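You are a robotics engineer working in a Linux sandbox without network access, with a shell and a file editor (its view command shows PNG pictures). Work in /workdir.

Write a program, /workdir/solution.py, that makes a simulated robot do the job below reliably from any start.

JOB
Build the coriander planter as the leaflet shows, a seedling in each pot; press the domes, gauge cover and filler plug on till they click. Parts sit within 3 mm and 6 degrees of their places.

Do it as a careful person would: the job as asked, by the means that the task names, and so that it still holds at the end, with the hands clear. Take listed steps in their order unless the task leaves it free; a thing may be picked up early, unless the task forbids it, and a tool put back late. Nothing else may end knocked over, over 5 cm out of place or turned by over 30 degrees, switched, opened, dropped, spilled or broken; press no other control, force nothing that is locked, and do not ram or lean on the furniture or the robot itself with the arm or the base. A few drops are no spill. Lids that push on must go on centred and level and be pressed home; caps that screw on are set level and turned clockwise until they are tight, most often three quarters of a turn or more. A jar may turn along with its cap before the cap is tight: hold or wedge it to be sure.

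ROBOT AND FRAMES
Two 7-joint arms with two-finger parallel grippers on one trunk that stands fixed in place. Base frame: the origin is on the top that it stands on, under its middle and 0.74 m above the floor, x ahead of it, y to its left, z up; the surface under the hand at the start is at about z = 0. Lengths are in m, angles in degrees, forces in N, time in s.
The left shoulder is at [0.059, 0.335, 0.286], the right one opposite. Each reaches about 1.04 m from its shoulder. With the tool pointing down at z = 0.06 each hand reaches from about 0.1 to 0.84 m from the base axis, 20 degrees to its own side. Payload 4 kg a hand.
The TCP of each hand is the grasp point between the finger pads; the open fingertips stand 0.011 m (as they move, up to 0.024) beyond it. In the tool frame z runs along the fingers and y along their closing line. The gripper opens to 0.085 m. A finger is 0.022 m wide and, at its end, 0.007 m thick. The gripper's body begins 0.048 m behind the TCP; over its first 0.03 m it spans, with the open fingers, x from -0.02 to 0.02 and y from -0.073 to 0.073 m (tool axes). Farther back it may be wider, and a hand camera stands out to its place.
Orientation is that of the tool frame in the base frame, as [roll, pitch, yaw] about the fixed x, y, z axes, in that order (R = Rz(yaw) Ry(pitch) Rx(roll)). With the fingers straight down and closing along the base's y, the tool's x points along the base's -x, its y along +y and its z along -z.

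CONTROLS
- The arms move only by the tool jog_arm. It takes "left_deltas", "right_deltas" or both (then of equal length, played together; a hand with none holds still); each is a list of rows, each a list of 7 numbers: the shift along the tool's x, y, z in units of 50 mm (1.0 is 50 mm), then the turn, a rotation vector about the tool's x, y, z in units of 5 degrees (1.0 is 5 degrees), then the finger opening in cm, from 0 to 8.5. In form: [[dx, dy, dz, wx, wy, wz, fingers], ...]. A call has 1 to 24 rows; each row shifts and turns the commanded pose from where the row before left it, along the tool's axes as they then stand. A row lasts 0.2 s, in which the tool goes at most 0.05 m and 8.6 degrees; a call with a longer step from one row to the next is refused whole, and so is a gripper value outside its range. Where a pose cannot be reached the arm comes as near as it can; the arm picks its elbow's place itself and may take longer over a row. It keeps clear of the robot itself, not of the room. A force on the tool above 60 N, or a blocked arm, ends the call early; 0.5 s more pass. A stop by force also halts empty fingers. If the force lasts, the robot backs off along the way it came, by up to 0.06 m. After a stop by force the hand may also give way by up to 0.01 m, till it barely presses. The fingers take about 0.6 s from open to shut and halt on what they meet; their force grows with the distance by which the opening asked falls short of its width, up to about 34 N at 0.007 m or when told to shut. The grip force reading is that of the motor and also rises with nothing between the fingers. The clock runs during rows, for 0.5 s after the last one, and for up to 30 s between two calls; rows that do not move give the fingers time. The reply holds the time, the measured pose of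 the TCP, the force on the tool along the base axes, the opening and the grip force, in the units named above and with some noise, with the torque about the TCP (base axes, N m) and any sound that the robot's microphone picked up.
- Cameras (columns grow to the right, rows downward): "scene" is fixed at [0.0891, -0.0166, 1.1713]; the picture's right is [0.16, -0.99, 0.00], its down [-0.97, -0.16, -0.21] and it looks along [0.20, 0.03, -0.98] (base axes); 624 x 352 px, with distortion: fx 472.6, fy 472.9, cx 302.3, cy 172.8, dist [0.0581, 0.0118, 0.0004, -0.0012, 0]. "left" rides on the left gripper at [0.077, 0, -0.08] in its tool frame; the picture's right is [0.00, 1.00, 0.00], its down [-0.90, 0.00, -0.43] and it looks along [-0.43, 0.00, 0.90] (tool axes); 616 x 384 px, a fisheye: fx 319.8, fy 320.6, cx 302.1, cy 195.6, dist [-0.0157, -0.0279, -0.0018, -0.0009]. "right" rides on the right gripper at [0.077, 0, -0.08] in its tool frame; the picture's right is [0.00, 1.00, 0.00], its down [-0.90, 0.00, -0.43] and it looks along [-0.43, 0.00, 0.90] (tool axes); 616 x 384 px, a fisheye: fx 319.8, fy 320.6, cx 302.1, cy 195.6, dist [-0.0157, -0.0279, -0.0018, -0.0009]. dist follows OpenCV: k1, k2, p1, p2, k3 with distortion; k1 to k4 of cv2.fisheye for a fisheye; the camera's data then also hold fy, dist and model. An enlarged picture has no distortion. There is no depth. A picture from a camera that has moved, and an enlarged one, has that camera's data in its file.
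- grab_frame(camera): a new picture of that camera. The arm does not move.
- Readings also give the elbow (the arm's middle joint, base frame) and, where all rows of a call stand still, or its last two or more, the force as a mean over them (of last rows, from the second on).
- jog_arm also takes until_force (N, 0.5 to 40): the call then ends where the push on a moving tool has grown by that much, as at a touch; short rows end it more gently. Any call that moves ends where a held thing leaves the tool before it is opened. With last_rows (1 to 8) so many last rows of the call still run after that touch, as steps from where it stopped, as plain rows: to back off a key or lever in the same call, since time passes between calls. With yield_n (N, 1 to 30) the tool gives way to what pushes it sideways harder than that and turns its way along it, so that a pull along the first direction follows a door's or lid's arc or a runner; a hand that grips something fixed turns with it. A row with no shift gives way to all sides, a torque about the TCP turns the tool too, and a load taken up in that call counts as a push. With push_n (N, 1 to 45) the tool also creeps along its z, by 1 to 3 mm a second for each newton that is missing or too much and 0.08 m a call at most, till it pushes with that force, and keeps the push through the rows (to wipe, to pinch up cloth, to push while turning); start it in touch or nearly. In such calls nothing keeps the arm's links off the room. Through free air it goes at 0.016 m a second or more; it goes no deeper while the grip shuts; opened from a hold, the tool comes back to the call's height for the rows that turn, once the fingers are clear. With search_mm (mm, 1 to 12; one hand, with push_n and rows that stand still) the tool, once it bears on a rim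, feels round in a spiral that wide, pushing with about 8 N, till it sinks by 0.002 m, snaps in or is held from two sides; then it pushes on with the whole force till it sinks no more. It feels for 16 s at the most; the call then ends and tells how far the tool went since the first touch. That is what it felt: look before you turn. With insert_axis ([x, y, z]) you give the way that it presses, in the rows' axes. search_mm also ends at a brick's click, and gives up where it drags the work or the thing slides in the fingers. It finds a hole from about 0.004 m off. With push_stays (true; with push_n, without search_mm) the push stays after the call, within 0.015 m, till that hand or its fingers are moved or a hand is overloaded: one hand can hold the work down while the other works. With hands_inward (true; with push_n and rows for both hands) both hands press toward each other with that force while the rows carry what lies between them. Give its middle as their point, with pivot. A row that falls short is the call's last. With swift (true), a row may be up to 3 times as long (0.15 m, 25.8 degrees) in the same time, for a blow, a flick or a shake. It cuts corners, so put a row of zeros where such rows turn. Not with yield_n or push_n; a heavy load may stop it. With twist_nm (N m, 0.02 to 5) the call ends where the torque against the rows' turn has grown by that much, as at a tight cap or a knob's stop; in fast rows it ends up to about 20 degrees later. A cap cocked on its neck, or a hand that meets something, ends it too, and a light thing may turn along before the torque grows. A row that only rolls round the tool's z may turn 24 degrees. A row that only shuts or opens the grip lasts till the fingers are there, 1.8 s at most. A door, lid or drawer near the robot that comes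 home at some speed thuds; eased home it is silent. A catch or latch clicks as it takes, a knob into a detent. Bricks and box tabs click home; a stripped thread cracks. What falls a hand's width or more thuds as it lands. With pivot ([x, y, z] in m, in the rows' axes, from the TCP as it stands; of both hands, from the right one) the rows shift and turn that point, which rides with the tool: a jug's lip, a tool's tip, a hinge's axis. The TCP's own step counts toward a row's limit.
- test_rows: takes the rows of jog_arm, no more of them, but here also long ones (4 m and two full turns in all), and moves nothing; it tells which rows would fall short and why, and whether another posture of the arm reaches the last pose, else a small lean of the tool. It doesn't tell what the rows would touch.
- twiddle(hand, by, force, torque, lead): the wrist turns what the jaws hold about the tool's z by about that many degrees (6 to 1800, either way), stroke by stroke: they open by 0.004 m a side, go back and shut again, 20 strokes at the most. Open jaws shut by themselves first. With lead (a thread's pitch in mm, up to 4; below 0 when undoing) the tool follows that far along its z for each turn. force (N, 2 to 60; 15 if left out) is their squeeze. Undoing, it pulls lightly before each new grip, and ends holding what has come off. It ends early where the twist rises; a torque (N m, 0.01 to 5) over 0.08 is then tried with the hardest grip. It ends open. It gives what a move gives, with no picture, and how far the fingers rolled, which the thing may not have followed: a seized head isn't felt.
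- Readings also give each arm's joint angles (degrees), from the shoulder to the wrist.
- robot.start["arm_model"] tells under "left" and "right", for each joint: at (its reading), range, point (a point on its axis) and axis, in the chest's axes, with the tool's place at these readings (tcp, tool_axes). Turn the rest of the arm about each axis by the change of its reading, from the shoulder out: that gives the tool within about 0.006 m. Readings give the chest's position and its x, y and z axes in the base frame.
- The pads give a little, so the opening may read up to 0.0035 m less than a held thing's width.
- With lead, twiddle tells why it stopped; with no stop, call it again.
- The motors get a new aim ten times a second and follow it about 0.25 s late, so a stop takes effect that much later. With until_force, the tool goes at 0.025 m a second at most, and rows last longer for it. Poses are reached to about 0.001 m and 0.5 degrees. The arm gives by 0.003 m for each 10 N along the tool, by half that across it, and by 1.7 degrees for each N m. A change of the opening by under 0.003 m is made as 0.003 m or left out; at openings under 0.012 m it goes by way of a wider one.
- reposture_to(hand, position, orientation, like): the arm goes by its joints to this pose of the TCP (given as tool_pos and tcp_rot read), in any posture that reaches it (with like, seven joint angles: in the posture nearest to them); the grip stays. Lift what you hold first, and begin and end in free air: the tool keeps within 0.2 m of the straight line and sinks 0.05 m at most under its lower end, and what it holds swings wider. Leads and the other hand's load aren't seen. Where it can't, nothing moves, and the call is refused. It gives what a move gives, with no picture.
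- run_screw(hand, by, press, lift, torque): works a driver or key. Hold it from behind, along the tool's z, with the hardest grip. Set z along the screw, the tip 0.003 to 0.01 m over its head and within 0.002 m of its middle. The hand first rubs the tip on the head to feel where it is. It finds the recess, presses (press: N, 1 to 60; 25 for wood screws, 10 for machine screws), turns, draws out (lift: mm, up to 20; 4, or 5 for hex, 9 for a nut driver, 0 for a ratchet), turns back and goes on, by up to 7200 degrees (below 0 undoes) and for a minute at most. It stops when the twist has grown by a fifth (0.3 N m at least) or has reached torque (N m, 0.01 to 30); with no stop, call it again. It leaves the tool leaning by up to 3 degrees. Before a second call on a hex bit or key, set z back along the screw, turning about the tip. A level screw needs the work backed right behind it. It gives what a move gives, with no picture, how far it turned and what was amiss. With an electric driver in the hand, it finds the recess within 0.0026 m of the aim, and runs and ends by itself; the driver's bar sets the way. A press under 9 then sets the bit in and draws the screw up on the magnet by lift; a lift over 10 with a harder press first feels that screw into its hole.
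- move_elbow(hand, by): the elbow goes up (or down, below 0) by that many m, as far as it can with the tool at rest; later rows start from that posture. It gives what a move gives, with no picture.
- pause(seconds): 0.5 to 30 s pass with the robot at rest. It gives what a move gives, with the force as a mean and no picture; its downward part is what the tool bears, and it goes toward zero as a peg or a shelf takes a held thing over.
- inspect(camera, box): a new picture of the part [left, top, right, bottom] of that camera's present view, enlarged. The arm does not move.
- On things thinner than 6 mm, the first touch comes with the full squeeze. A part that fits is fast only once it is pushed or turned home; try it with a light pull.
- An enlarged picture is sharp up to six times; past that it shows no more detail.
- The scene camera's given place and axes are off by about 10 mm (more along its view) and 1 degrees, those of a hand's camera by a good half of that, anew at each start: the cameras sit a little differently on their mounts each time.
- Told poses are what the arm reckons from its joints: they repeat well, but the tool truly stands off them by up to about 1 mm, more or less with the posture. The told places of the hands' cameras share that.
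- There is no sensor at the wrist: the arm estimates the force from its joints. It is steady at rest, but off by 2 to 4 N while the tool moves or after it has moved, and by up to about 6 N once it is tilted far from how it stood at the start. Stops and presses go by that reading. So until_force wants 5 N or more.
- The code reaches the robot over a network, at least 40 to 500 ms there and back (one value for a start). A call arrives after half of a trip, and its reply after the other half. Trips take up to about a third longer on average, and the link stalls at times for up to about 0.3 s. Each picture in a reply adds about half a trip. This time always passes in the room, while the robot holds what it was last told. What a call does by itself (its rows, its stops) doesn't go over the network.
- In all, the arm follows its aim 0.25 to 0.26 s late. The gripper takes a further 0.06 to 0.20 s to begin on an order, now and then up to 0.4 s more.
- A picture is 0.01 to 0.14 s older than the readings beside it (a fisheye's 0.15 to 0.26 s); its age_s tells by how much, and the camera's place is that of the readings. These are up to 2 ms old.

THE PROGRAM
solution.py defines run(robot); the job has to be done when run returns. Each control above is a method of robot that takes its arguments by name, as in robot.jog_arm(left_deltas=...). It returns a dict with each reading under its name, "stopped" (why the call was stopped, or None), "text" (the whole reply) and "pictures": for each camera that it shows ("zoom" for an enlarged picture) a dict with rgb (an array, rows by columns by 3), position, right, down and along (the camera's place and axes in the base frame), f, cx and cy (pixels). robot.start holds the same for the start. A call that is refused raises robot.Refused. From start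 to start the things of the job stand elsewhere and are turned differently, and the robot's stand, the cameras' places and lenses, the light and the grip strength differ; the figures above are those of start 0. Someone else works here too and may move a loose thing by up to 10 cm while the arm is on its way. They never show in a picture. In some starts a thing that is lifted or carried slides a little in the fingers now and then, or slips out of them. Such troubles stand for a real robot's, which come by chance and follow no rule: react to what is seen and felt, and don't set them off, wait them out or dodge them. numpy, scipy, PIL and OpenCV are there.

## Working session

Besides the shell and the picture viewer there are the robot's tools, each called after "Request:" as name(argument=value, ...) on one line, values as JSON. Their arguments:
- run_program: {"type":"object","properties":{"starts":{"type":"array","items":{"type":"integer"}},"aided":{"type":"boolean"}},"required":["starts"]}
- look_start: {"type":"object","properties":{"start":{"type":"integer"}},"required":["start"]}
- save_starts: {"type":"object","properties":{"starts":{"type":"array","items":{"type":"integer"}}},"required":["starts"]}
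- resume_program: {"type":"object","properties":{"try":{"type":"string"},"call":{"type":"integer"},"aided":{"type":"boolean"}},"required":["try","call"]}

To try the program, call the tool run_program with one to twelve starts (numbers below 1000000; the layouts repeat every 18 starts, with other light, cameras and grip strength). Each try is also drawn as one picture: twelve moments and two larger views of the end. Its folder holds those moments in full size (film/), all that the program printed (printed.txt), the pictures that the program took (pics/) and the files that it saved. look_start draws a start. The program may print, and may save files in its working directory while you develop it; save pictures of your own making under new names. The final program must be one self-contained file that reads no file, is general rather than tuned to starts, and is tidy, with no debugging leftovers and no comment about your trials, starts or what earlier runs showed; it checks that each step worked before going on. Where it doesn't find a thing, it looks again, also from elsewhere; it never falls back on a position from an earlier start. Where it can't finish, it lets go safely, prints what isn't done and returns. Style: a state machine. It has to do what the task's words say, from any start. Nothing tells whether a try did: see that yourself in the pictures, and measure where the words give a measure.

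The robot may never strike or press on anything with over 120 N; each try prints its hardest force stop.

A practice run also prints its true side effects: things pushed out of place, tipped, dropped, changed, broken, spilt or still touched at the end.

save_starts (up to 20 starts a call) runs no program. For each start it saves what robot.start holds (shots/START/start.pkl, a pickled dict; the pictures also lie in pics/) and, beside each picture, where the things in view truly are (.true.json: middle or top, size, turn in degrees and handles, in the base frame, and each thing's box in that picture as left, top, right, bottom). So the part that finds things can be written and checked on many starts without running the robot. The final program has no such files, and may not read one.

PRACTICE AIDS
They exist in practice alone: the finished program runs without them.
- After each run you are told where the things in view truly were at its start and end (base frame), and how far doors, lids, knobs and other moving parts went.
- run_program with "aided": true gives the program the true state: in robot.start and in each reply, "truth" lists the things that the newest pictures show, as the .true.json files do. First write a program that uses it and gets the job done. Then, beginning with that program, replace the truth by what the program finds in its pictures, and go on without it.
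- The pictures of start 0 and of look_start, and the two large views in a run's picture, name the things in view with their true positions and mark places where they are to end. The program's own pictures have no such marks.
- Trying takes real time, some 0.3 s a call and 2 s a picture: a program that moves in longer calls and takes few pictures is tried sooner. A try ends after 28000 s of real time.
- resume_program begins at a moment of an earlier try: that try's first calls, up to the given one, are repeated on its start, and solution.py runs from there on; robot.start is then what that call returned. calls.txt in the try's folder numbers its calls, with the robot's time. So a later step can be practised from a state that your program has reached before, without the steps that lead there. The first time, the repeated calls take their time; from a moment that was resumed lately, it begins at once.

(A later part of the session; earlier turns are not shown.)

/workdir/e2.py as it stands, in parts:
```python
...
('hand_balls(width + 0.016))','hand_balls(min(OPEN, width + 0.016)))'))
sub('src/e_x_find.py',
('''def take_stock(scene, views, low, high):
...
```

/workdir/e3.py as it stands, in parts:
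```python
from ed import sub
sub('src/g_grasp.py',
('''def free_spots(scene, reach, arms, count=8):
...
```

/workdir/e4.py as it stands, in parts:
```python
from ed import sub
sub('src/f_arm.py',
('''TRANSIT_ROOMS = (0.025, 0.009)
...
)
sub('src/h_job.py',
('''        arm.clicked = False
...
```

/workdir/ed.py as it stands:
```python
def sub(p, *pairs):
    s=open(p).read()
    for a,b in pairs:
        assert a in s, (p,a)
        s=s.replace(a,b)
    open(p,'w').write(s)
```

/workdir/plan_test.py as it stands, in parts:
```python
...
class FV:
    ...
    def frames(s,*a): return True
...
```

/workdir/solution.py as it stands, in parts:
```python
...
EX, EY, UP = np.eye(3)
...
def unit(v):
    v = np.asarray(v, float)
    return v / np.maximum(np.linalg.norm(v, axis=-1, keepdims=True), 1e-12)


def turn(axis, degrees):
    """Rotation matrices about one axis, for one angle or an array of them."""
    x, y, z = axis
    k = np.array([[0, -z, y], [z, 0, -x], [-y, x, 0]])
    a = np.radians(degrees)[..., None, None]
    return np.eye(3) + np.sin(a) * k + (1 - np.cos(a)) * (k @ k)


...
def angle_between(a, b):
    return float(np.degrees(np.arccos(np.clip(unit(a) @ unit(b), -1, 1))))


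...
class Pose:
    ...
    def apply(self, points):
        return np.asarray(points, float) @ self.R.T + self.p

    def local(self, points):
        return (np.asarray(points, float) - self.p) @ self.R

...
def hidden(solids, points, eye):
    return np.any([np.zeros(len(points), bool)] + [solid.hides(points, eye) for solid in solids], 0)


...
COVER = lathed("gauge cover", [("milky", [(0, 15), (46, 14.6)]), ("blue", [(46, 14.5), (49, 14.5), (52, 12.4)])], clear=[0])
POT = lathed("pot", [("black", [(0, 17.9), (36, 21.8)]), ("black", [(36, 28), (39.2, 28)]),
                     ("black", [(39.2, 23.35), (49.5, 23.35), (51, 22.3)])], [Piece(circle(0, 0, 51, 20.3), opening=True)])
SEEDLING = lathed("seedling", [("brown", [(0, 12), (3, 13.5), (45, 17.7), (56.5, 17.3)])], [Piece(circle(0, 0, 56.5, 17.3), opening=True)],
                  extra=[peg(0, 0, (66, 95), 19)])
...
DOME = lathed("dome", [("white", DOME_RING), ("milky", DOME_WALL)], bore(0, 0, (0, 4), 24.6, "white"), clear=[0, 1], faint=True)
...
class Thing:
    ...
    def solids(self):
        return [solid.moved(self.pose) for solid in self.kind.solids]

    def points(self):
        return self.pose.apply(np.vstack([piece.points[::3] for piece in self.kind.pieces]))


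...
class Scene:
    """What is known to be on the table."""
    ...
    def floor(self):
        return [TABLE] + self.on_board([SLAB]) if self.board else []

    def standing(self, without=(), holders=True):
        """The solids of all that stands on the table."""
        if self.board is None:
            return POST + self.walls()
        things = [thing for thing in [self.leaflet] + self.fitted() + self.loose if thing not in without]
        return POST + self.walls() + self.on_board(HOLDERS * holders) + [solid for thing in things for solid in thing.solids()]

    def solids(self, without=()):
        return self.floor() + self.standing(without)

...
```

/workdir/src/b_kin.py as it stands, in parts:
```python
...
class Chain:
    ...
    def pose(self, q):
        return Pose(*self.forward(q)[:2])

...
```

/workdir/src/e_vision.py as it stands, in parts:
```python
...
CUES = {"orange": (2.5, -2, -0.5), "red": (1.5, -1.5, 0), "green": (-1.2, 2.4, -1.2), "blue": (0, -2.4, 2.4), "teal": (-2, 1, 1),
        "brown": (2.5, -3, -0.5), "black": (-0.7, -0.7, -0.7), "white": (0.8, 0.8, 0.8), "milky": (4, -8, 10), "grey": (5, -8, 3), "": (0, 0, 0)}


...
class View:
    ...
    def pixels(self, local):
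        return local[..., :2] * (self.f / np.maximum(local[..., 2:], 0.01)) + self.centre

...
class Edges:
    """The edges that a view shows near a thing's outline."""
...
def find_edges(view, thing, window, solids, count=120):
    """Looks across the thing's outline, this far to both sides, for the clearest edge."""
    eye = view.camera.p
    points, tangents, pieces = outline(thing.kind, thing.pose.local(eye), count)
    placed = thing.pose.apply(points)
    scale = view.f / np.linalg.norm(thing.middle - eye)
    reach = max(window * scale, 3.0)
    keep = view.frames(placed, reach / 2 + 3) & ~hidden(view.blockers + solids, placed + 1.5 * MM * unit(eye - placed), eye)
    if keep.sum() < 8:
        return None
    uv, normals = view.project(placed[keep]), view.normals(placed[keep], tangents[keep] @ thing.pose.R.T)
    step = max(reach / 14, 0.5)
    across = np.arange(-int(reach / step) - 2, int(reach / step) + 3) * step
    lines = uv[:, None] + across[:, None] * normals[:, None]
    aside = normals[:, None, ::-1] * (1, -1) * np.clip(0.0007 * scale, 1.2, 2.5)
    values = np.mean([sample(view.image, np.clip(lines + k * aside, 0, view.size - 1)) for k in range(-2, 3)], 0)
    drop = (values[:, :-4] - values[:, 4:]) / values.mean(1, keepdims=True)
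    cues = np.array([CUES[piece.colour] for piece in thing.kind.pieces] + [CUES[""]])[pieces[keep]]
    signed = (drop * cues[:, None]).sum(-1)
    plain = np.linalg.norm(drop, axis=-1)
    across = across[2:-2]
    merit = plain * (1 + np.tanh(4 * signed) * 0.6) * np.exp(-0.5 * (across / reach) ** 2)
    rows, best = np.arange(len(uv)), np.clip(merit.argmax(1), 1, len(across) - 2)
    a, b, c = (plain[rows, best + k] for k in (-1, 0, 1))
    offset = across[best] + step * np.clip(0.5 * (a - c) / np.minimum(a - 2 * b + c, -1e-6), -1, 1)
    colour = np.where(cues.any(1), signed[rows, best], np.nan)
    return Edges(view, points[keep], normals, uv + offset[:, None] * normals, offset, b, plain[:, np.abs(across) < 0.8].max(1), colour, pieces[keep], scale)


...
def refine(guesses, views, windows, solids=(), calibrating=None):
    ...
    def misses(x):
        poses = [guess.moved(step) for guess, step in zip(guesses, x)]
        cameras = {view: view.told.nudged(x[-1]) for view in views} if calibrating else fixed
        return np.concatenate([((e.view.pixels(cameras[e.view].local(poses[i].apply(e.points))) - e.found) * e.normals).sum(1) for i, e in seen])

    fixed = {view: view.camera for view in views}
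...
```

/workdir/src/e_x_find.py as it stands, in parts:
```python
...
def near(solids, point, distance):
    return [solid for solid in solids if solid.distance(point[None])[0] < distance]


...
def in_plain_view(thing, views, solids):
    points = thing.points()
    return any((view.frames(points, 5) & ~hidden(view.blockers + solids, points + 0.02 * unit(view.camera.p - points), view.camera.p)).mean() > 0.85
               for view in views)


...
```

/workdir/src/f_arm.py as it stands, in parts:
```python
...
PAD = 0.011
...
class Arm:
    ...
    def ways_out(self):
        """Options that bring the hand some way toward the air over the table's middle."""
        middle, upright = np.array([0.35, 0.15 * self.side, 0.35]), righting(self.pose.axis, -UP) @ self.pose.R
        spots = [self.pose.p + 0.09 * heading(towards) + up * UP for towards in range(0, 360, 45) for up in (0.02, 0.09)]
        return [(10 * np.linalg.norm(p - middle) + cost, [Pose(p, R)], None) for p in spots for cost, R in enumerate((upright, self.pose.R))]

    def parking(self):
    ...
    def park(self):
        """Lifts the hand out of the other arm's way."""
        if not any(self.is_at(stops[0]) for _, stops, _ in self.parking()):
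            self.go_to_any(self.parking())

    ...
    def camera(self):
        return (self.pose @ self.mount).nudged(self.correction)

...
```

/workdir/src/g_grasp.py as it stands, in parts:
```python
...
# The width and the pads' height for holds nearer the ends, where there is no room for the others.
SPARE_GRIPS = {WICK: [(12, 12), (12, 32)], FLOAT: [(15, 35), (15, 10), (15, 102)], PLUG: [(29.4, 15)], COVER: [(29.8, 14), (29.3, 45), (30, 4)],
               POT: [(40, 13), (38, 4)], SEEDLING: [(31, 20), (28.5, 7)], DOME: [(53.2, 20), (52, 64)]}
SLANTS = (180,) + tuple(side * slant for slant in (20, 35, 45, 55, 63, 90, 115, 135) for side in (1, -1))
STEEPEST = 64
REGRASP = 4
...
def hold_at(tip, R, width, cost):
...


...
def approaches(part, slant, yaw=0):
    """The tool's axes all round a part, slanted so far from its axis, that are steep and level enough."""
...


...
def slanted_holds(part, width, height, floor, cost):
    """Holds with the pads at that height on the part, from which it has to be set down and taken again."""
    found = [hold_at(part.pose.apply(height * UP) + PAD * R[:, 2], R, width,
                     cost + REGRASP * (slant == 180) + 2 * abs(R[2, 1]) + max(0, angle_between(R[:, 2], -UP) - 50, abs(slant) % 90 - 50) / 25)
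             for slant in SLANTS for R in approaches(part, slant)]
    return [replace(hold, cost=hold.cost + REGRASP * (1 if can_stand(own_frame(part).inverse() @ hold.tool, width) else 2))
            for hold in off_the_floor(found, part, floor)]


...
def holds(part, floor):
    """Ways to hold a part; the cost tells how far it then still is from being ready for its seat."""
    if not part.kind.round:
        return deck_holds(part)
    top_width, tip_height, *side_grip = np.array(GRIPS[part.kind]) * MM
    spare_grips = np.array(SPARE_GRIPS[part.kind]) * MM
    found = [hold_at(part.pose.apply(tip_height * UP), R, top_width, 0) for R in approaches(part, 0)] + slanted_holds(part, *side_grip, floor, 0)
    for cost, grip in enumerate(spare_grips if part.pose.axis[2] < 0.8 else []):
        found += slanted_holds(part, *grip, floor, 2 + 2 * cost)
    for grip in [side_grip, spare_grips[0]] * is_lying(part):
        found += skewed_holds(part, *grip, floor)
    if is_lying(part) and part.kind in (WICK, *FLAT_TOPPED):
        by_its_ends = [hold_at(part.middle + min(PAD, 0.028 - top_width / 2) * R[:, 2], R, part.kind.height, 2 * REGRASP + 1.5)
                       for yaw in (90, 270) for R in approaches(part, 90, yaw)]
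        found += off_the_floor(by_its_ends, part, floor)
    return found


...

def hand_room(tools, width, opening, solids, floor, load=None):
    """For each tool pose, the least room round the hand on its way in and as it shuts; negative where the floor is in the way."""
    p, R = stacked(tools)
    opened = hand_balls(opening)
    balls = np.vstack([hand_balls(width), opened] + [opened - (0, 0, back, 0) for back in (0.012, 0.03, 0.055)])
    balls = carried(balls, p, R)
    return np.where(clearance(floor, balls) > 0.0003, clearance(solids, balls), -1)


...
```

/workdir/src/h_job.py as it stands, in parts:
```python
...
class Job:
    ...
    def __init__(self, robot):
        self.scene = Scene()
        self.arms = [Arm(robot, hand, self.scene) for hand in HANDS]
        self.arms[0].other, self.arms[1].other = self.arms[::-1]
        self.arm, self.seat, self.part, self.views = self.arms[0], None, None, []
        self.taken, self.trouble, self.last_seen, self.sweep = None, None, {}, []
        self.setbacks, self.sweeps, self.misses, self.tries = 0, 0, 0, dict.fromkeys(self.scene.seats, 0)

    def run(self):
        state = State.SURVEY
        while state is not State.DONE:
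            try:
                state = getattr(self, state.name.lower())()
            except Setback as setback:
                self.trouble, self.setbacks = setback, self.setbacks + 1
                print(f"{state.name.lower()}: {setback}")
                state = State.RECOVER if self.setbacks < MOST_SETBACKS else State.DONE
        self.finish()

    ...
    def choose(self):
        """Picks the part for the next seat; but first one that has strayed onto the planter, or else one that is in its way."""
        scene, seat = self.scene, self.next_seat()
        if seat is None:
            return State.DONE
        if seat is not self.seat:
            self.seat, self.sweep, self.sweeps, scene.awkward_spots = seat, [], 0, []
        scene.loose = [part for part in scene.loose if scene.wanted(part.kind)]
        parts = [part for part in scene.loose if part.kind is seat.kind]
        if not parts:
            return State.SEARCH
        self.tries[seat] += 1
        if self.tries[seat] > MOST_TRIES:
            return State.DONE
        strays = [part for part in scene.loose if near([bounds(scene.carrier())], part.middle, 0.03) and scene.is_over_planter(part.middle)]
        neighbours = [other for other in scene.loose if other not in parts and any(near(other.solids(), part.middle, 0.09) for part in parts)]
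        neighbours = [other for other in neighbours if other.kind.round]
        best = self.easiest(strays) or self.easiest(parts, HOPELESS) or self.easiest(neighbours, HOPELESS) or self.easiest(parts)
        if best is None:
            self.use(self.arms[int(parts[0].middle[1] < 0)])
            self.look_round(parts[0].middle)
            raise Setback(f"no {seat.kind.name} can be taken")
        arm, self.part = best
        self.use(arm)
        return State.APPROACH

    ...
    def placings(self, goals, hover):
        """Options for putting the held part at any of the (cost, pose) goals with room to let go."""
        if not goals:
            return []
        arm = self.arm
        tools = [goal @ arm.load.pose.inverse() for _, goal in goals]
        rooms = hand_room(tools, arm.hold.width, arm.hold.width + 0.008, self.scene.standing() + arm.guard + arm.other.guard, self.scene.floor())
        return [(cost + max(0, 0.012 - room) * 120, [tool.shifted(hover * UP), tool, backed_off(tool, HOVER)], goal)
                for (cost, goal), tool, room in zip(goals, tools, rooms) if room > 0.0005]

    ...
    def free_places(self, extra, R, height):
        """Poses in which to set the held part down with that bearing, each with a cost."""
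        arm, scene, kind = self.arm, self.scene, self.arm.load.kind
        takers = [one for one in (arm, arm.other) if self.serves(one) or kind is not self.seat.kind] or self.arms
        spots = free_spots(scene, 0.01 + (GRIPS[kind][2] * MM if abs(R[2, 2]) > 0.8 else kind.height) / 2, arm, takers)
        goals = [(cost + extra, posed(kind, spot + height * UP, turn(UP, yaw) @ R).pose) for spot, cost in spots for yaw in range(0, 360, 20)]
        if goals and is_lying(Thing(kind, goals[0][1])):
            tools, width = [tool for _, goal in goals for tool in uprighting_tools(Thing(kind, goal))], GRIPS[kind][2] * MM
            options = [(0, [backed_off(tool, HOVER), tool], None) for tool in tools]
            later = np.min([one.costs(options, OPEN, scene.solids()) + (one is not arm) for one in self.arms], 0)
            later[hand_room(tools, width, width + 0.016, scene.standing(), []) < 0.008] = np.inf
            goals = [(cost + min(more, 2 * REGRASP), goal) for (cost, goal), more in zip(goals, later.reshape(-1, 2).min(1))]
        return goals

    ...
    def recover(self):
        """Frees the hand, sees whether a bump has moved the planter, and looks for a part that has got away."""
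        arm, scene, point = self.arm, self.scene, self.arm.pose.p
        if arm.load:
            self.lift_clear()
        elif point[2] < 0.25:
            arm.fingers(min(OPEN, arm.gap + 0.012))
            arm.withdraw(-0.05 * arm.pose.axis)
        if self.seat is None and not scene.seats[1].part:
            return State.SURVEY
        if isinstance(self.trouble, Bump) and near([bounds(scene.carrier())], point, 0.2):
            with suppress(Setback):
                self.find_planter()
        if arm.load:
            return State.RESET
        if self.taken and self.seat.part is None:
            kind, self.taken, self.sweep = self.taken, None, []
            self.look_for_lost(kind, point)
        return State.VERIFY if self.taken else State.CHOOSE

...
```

```bash
cd /workdir && cat > /tmp/e.py <<'EOF'
from ed import sub
sub('src/e_vision.py',
('''        "brown": (2.5, -3, -0.5), "black": (-0.7, -0.7, -0.7), "white": (0.8, 0.8, 0.8), "milky": (4, -8, 10), "grey": (5, -8, 3), "": (0, 0, 0)}''',
'''        "brown": (2.5, -3, -0.5), "black": (-0.7, -0.7, -0.7), "white": (0.8, 0.8, 0.8), "milky": (4, -8, 10), "grey": (5, -8, 3),
        "": (0, 0, 0)}'''),
('''    return Edges(view, points[keep], normals, uv + offset[:, None] * normals, offset, b, plain[:, np.abs(across) < 0.8].max(1), colour, pieces[keep], scale)''',
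'''    in_place = plain[:, np.abs(across) < 0.8].max(1)
    return Edges(view, points[keep], normals, uv + offset[:, None] * normals, offset, b, in_place, colour, pieces[keep], scale)'''),
('''        return np.concatenate([((e.view.pixels(cameras[e.view].local(poses[i].apply(e.points))) - e.found) * e.normals).sum(1) for i, e in seen])''',
'''        return np.concatenate([((e.view.pixels(cameras[e.view].local(poses[i].apply(e.points))) - e.found) * e.normals).sum(1)
                               for i, e in seen])'''))
sub('src/e_x_find.py',
('''    points = thing.points()
    return any((view.frames(points, 5) & ~hidden(view.blockers + solids, points + 0.02 * unit(view.camera.p - points), view.camera.p)).mean() > 0.85
               for view in views)''',
'''    points = thing.points()
    shown = [view.frames(points, 5) & ~hidden(view.blockers + solids, points + 0.02 * unit(view.camera.p - points), view.camera.p)
             for view in views]
    return any(one.mean() > 0.85 for one in shown)'''))
sub('src/f_arm.py',
('''        return [(10 * np.linalg.norm(p - middle) + cost, [Pose(p, R)], None) for p in spots for cost, R in enumerate((upright, self.pose.R))]''',
'''        return [(10 * np.linalg.norm(p - middle) + cost, [Pose(p, R)], None)
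                for p in spots for cost, R in enumerate((upright, self.pose.R))]'''))
sub('src/g_grasp.py',
('''PLUG: [(29.4, 15)], COVER: [(29.8, 14), (29.3, 45), (30, 4)],
               POT: [(40, 13), (38, 4)], SEEDLING: [(31, 20), (28.5, 7)], DOME: [(53.2, 20), (52, 64)]}''','''PLUG: [(29.4, 15)],
               COVER: [(29.8, 14), (29.3, 45), (30, 4)], POT: [(40, 13), (38, 4)], SEEDLING: [(31, 20), (28.5, 7)],
               DOME: [(53.2, 20), (52, 64)]}'''),
('''    found = [hold_at(part.pose.apply(height * UP) + PAD * R[:, 2], R, width,
                     cost + REGRASP * (slant == 180) + 2 * abs(R[2, 1]) + max(0, angle_between(R[:, 2], -UP) - 50, abs(slant) % 90 - 50) / 25)
             for slant in SLANTS for R in approaches(part, slant)]''',
'''    def awkwardness(slant, R):
        return REGRASP * (slant == 180) + 2 * abs(R[2, 1]) + max(0, angle_between(R[:, 2], -UP) - 50, abs(slant) % 90 - 50) / 25

    found = [hold_at(part.pose.apply(height * UP) + PAD * R[:, 2], R, width, cost + awkwardness(slant, R))
             for slant in SLANTS for R in approaches(part, slant)]'''),
(''' for R in approaches(part, 0)] + slanted_holds(part, *side_grip, floor, 0)''',''' for R in approaches(part, 0)]
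    found += slanted_holds(part, *side_grip, floor, 0)'''),
('''solids, floor, load=None):''','''solids, floor):'''))
sub('src/h_job.py',
('''        neighbours = [other for other in scene.loose if other not in parts and any(near(other.solids(), part.middle, 0.09) for part in parts)]
        neighbours = [other for other in neighbours if other.kind.round]''',
'''        others = [other for other in scene.loose if other.kind.round and other not in parts]
        neighbours = [other for other in others if any(near(other.solids(), part.middle, 0.09) for part in parts)]'''),
('''        rooms = hand_room(tools, arm.hold.width, arm.hold.width + 0.008, self.scene.standing() + arm.guard + arm.other.guard, self.scene.floor())''',
'''        solids = self.scene.standing() + arm.guard + arm.other.guard
        rooms = hand_room(tools, arm.hold.width, arm.hold.width + 0.008, solids, self.scene.floor())'''),
('''turn(UP, yaw) @ R).pose) for spot, cost in spots for yaw in range(0, 360, 20)]''','''turn(UP, yaw) @ R).pose)
                 for spot, cost in spots for yaw in range(0, 360, 20)]'''),
('''        self.scene = Scene()
        self.arms =''','''        self.scene, self.mishaps = Scene(), (Setback, robot.Refused)
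        self.arms ='''),
('''            except Setback as setback:
                self.trouble''','''            except self.mishaps as setback:
                self.trouble'''),
('''            with suppress(Setback):
                if arm.load:''','''            with suppress(*self.mishaps):
                if arm.load:'''),
('''            with suppress(Setback):
                arm.park()''','''            with suppress(*self.mishaps):
                arm.park()'''))
EOF
PYTHONPATH=. python3 /tmp/e.py; sed -i -e :a -e '/^\n*$/{$d;N;ba' -e '}' src/b_kin.py; python3 build.py; python3 /tmp/unused.py; awk 'length>140' solution.py | wc -l; grep -n "Refused" rp.py fake.py ld.py plan_test.py; sed -n 205,218p solution.py; cat plan_test.py | head -40
```

```text
unused def __matmul__
unused def __post_init__
unused def survey
unused def choose
unused def approach
unused def grasp
unused def reset
unused def carry
unused def press
unused def verify
unused def recover
0
fake.py:5:    class Refused(Exception): pass
        q = np.zeros((len(p), len(swivels), 2, 2, 7))
        q[..., :3] = zyz(np.stack([np.cross(hinge, upper), hinge, upper], -1))[:, :, :, None]
        q[..., 3] = np.degrees(np.arccos(np.clip((upper * fore).sum(-1), -1, 1)))[:, :, None, None]
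        q[..., 4:] = zyz(np.stack([np.cross(hinge, fore), hinge, fore], -2) @ (R @ self.tool.R.T)[:, None])[:, :, None]
        q = (q * self.signs + 180) % 360 - 180
        q[np.abs(along[:, 0, 0]) >= self.upper] = np.nan
        return q.reshape(len(p), -1, 7)


# ---------------------------------------------------------------- solids

@dataclass
class Solid:
    """A box (radius 0) or a cylinder about its z (no half sizes in x and y)."""
"""Planning-only test: kinematic robot, perfect vision, scene from a pickle."""
import sys, time, pickle, glob, numpy as np, S, fake
from S import *
KINDS={k.name:k for k in list(LYING)+[DECK]}
def leaflet(d): return Thing(LEAFLET,Pose(*d['leaflet']) if 'leaflet' in d else Pose(*d['board'])@Pose(np.array([0.195,0.005,0]),np.eye(3)))
class FV:
    def __init__(s,arm): s.blockers=[]; s.camera=arm.camera()
    def frames(s,*a): return True
def loose(j,d):
    L=[Thing(KINDS[n],Pose(p,R),0.9) for n,p,R,b in d['loose']]
    return [t for t in L if t.kind in (WICK,DECK) or not overlap(t,[bounds(j.scene.seats[0].part)]+j.scene.leaflet.solids())]
def test(layout, verbose=False):
    f=f'scenes/{layout}.pkl' if layout.isdigit() else sorted(glob.glob(f'runs/{layout}/scene*.pkl'))[0]
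    d=pickle.load(open(f,'rb')); robot=fake.Fake(int(layout) if layout.isdigit() else pickle.load(open(f'runs/{layout}/start.pkl','rb'))); j=Job(robot); log=[]
    S.take_stock=lambda *a:None; Arm.snap=lambda a,*x:FV(a)
    S.fit_resting=lambda t,*a:Thing(t.kind,t.pose,0.9); S.find_again=lambda t,*a:t; S.calibrate=lambda a,v,f:f
    S.refine=lambda gs,*a,**k:[replace(g.thing) for g in gs]; S.support=lambda *a:(0.9,1); S.is_planted=lambda *a:True
    fixt={BOARD:Thing(BOARD,Pose(*d['board'])),TANK:Thing(TANK,Pose(*d['fitted'][0])),DECK:[Thing(DECK,Pose(p,R)) for n,p,R,b in d['loose'] if n=='deck'][0]}
    S.find_fixture=lambda kind,*a: [fixt[kind]]; S.find_board=lambda *a: fixt[BOARD]; S.find_leaflet=lambda *a: leaflet(d)
    survey=j.survey
    def sv():
        r=survey(); j.scene.loose=loose(j,d); return r
    j.survey=sv
    jog=robot.jog_arm
    def jog2(**kw):
        r=jog(**kw)
        for a in j.arms:
            if robot.gap[a.hand]<0.009:
                P=a.chain.pose(robot.q[a.hand]); w=a.hold.width if a.load else min([j.arm.hold],key=lambda h:apart(h.tool,P)[0]*500+apart(h.tool,P)[1]).width
                r[a.hand+'_finger_gap']=w
        r['heard']='click'
        if kw.get('until_force')==6 and j.seat.aim<0 and j.arm.load:
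            a=j.arm; P=a.tool_for(j.seat.pose()); robot.q[a.hand]=a.chain.settle(robot.q[a.hand],P.p,P.R)[0]; g=r[a.hand+'_finger_gap']; r=robot.reply(); r[a.hand+'_finger_gap']=g; r['stopped']='touch'
        return r
    robot.jog_arm=jog2
    rep=robot.reposture_to
    def rep2(**kw):
        r=rep(**kw)
        for a in j.arms:
            if a.load: r[a.hand+'_finger_gap']=a.hold.width
```

```bash
cd /workdir && export OMP_NUM_THREADS=1 && timeout 500 python3 plan_test.py 026_start136 2>&1 | tail -5 | cut -c1-300; cp solution.py tmp/solution_031.py; rm -rf src_old9; cp -r src src_old9; tail -5 solution.py
```

```text
  missing dome
The planter is built.
layout 026_start136: robot 1211s calls 545 rep 20 elbow 0 cpu 177s setbacks 0 | wiR0.0 wiR0.0 wiR~4.1 wiR0.0 wiR~5.7 wiR~4.0 wiL0.0 deL0.3 flR0.0 fiR~8.0 fiR~4.5 fiL0.0 gaR~6.7 gaR0.0 poL0.0 poL0.0 poR0.0 poR~10.4 poR~4.3 poR0.0 seL0.0 seL0.0 seR0.0 seL~12.0 seL~4.1 seL0.0 doR~4.0 doR0.0 doR~5.0 doR
        print("Not fitted: " + ", ".join(left) if left else "The planter is built.")


def run(robot):
    Job(robot).run()
```

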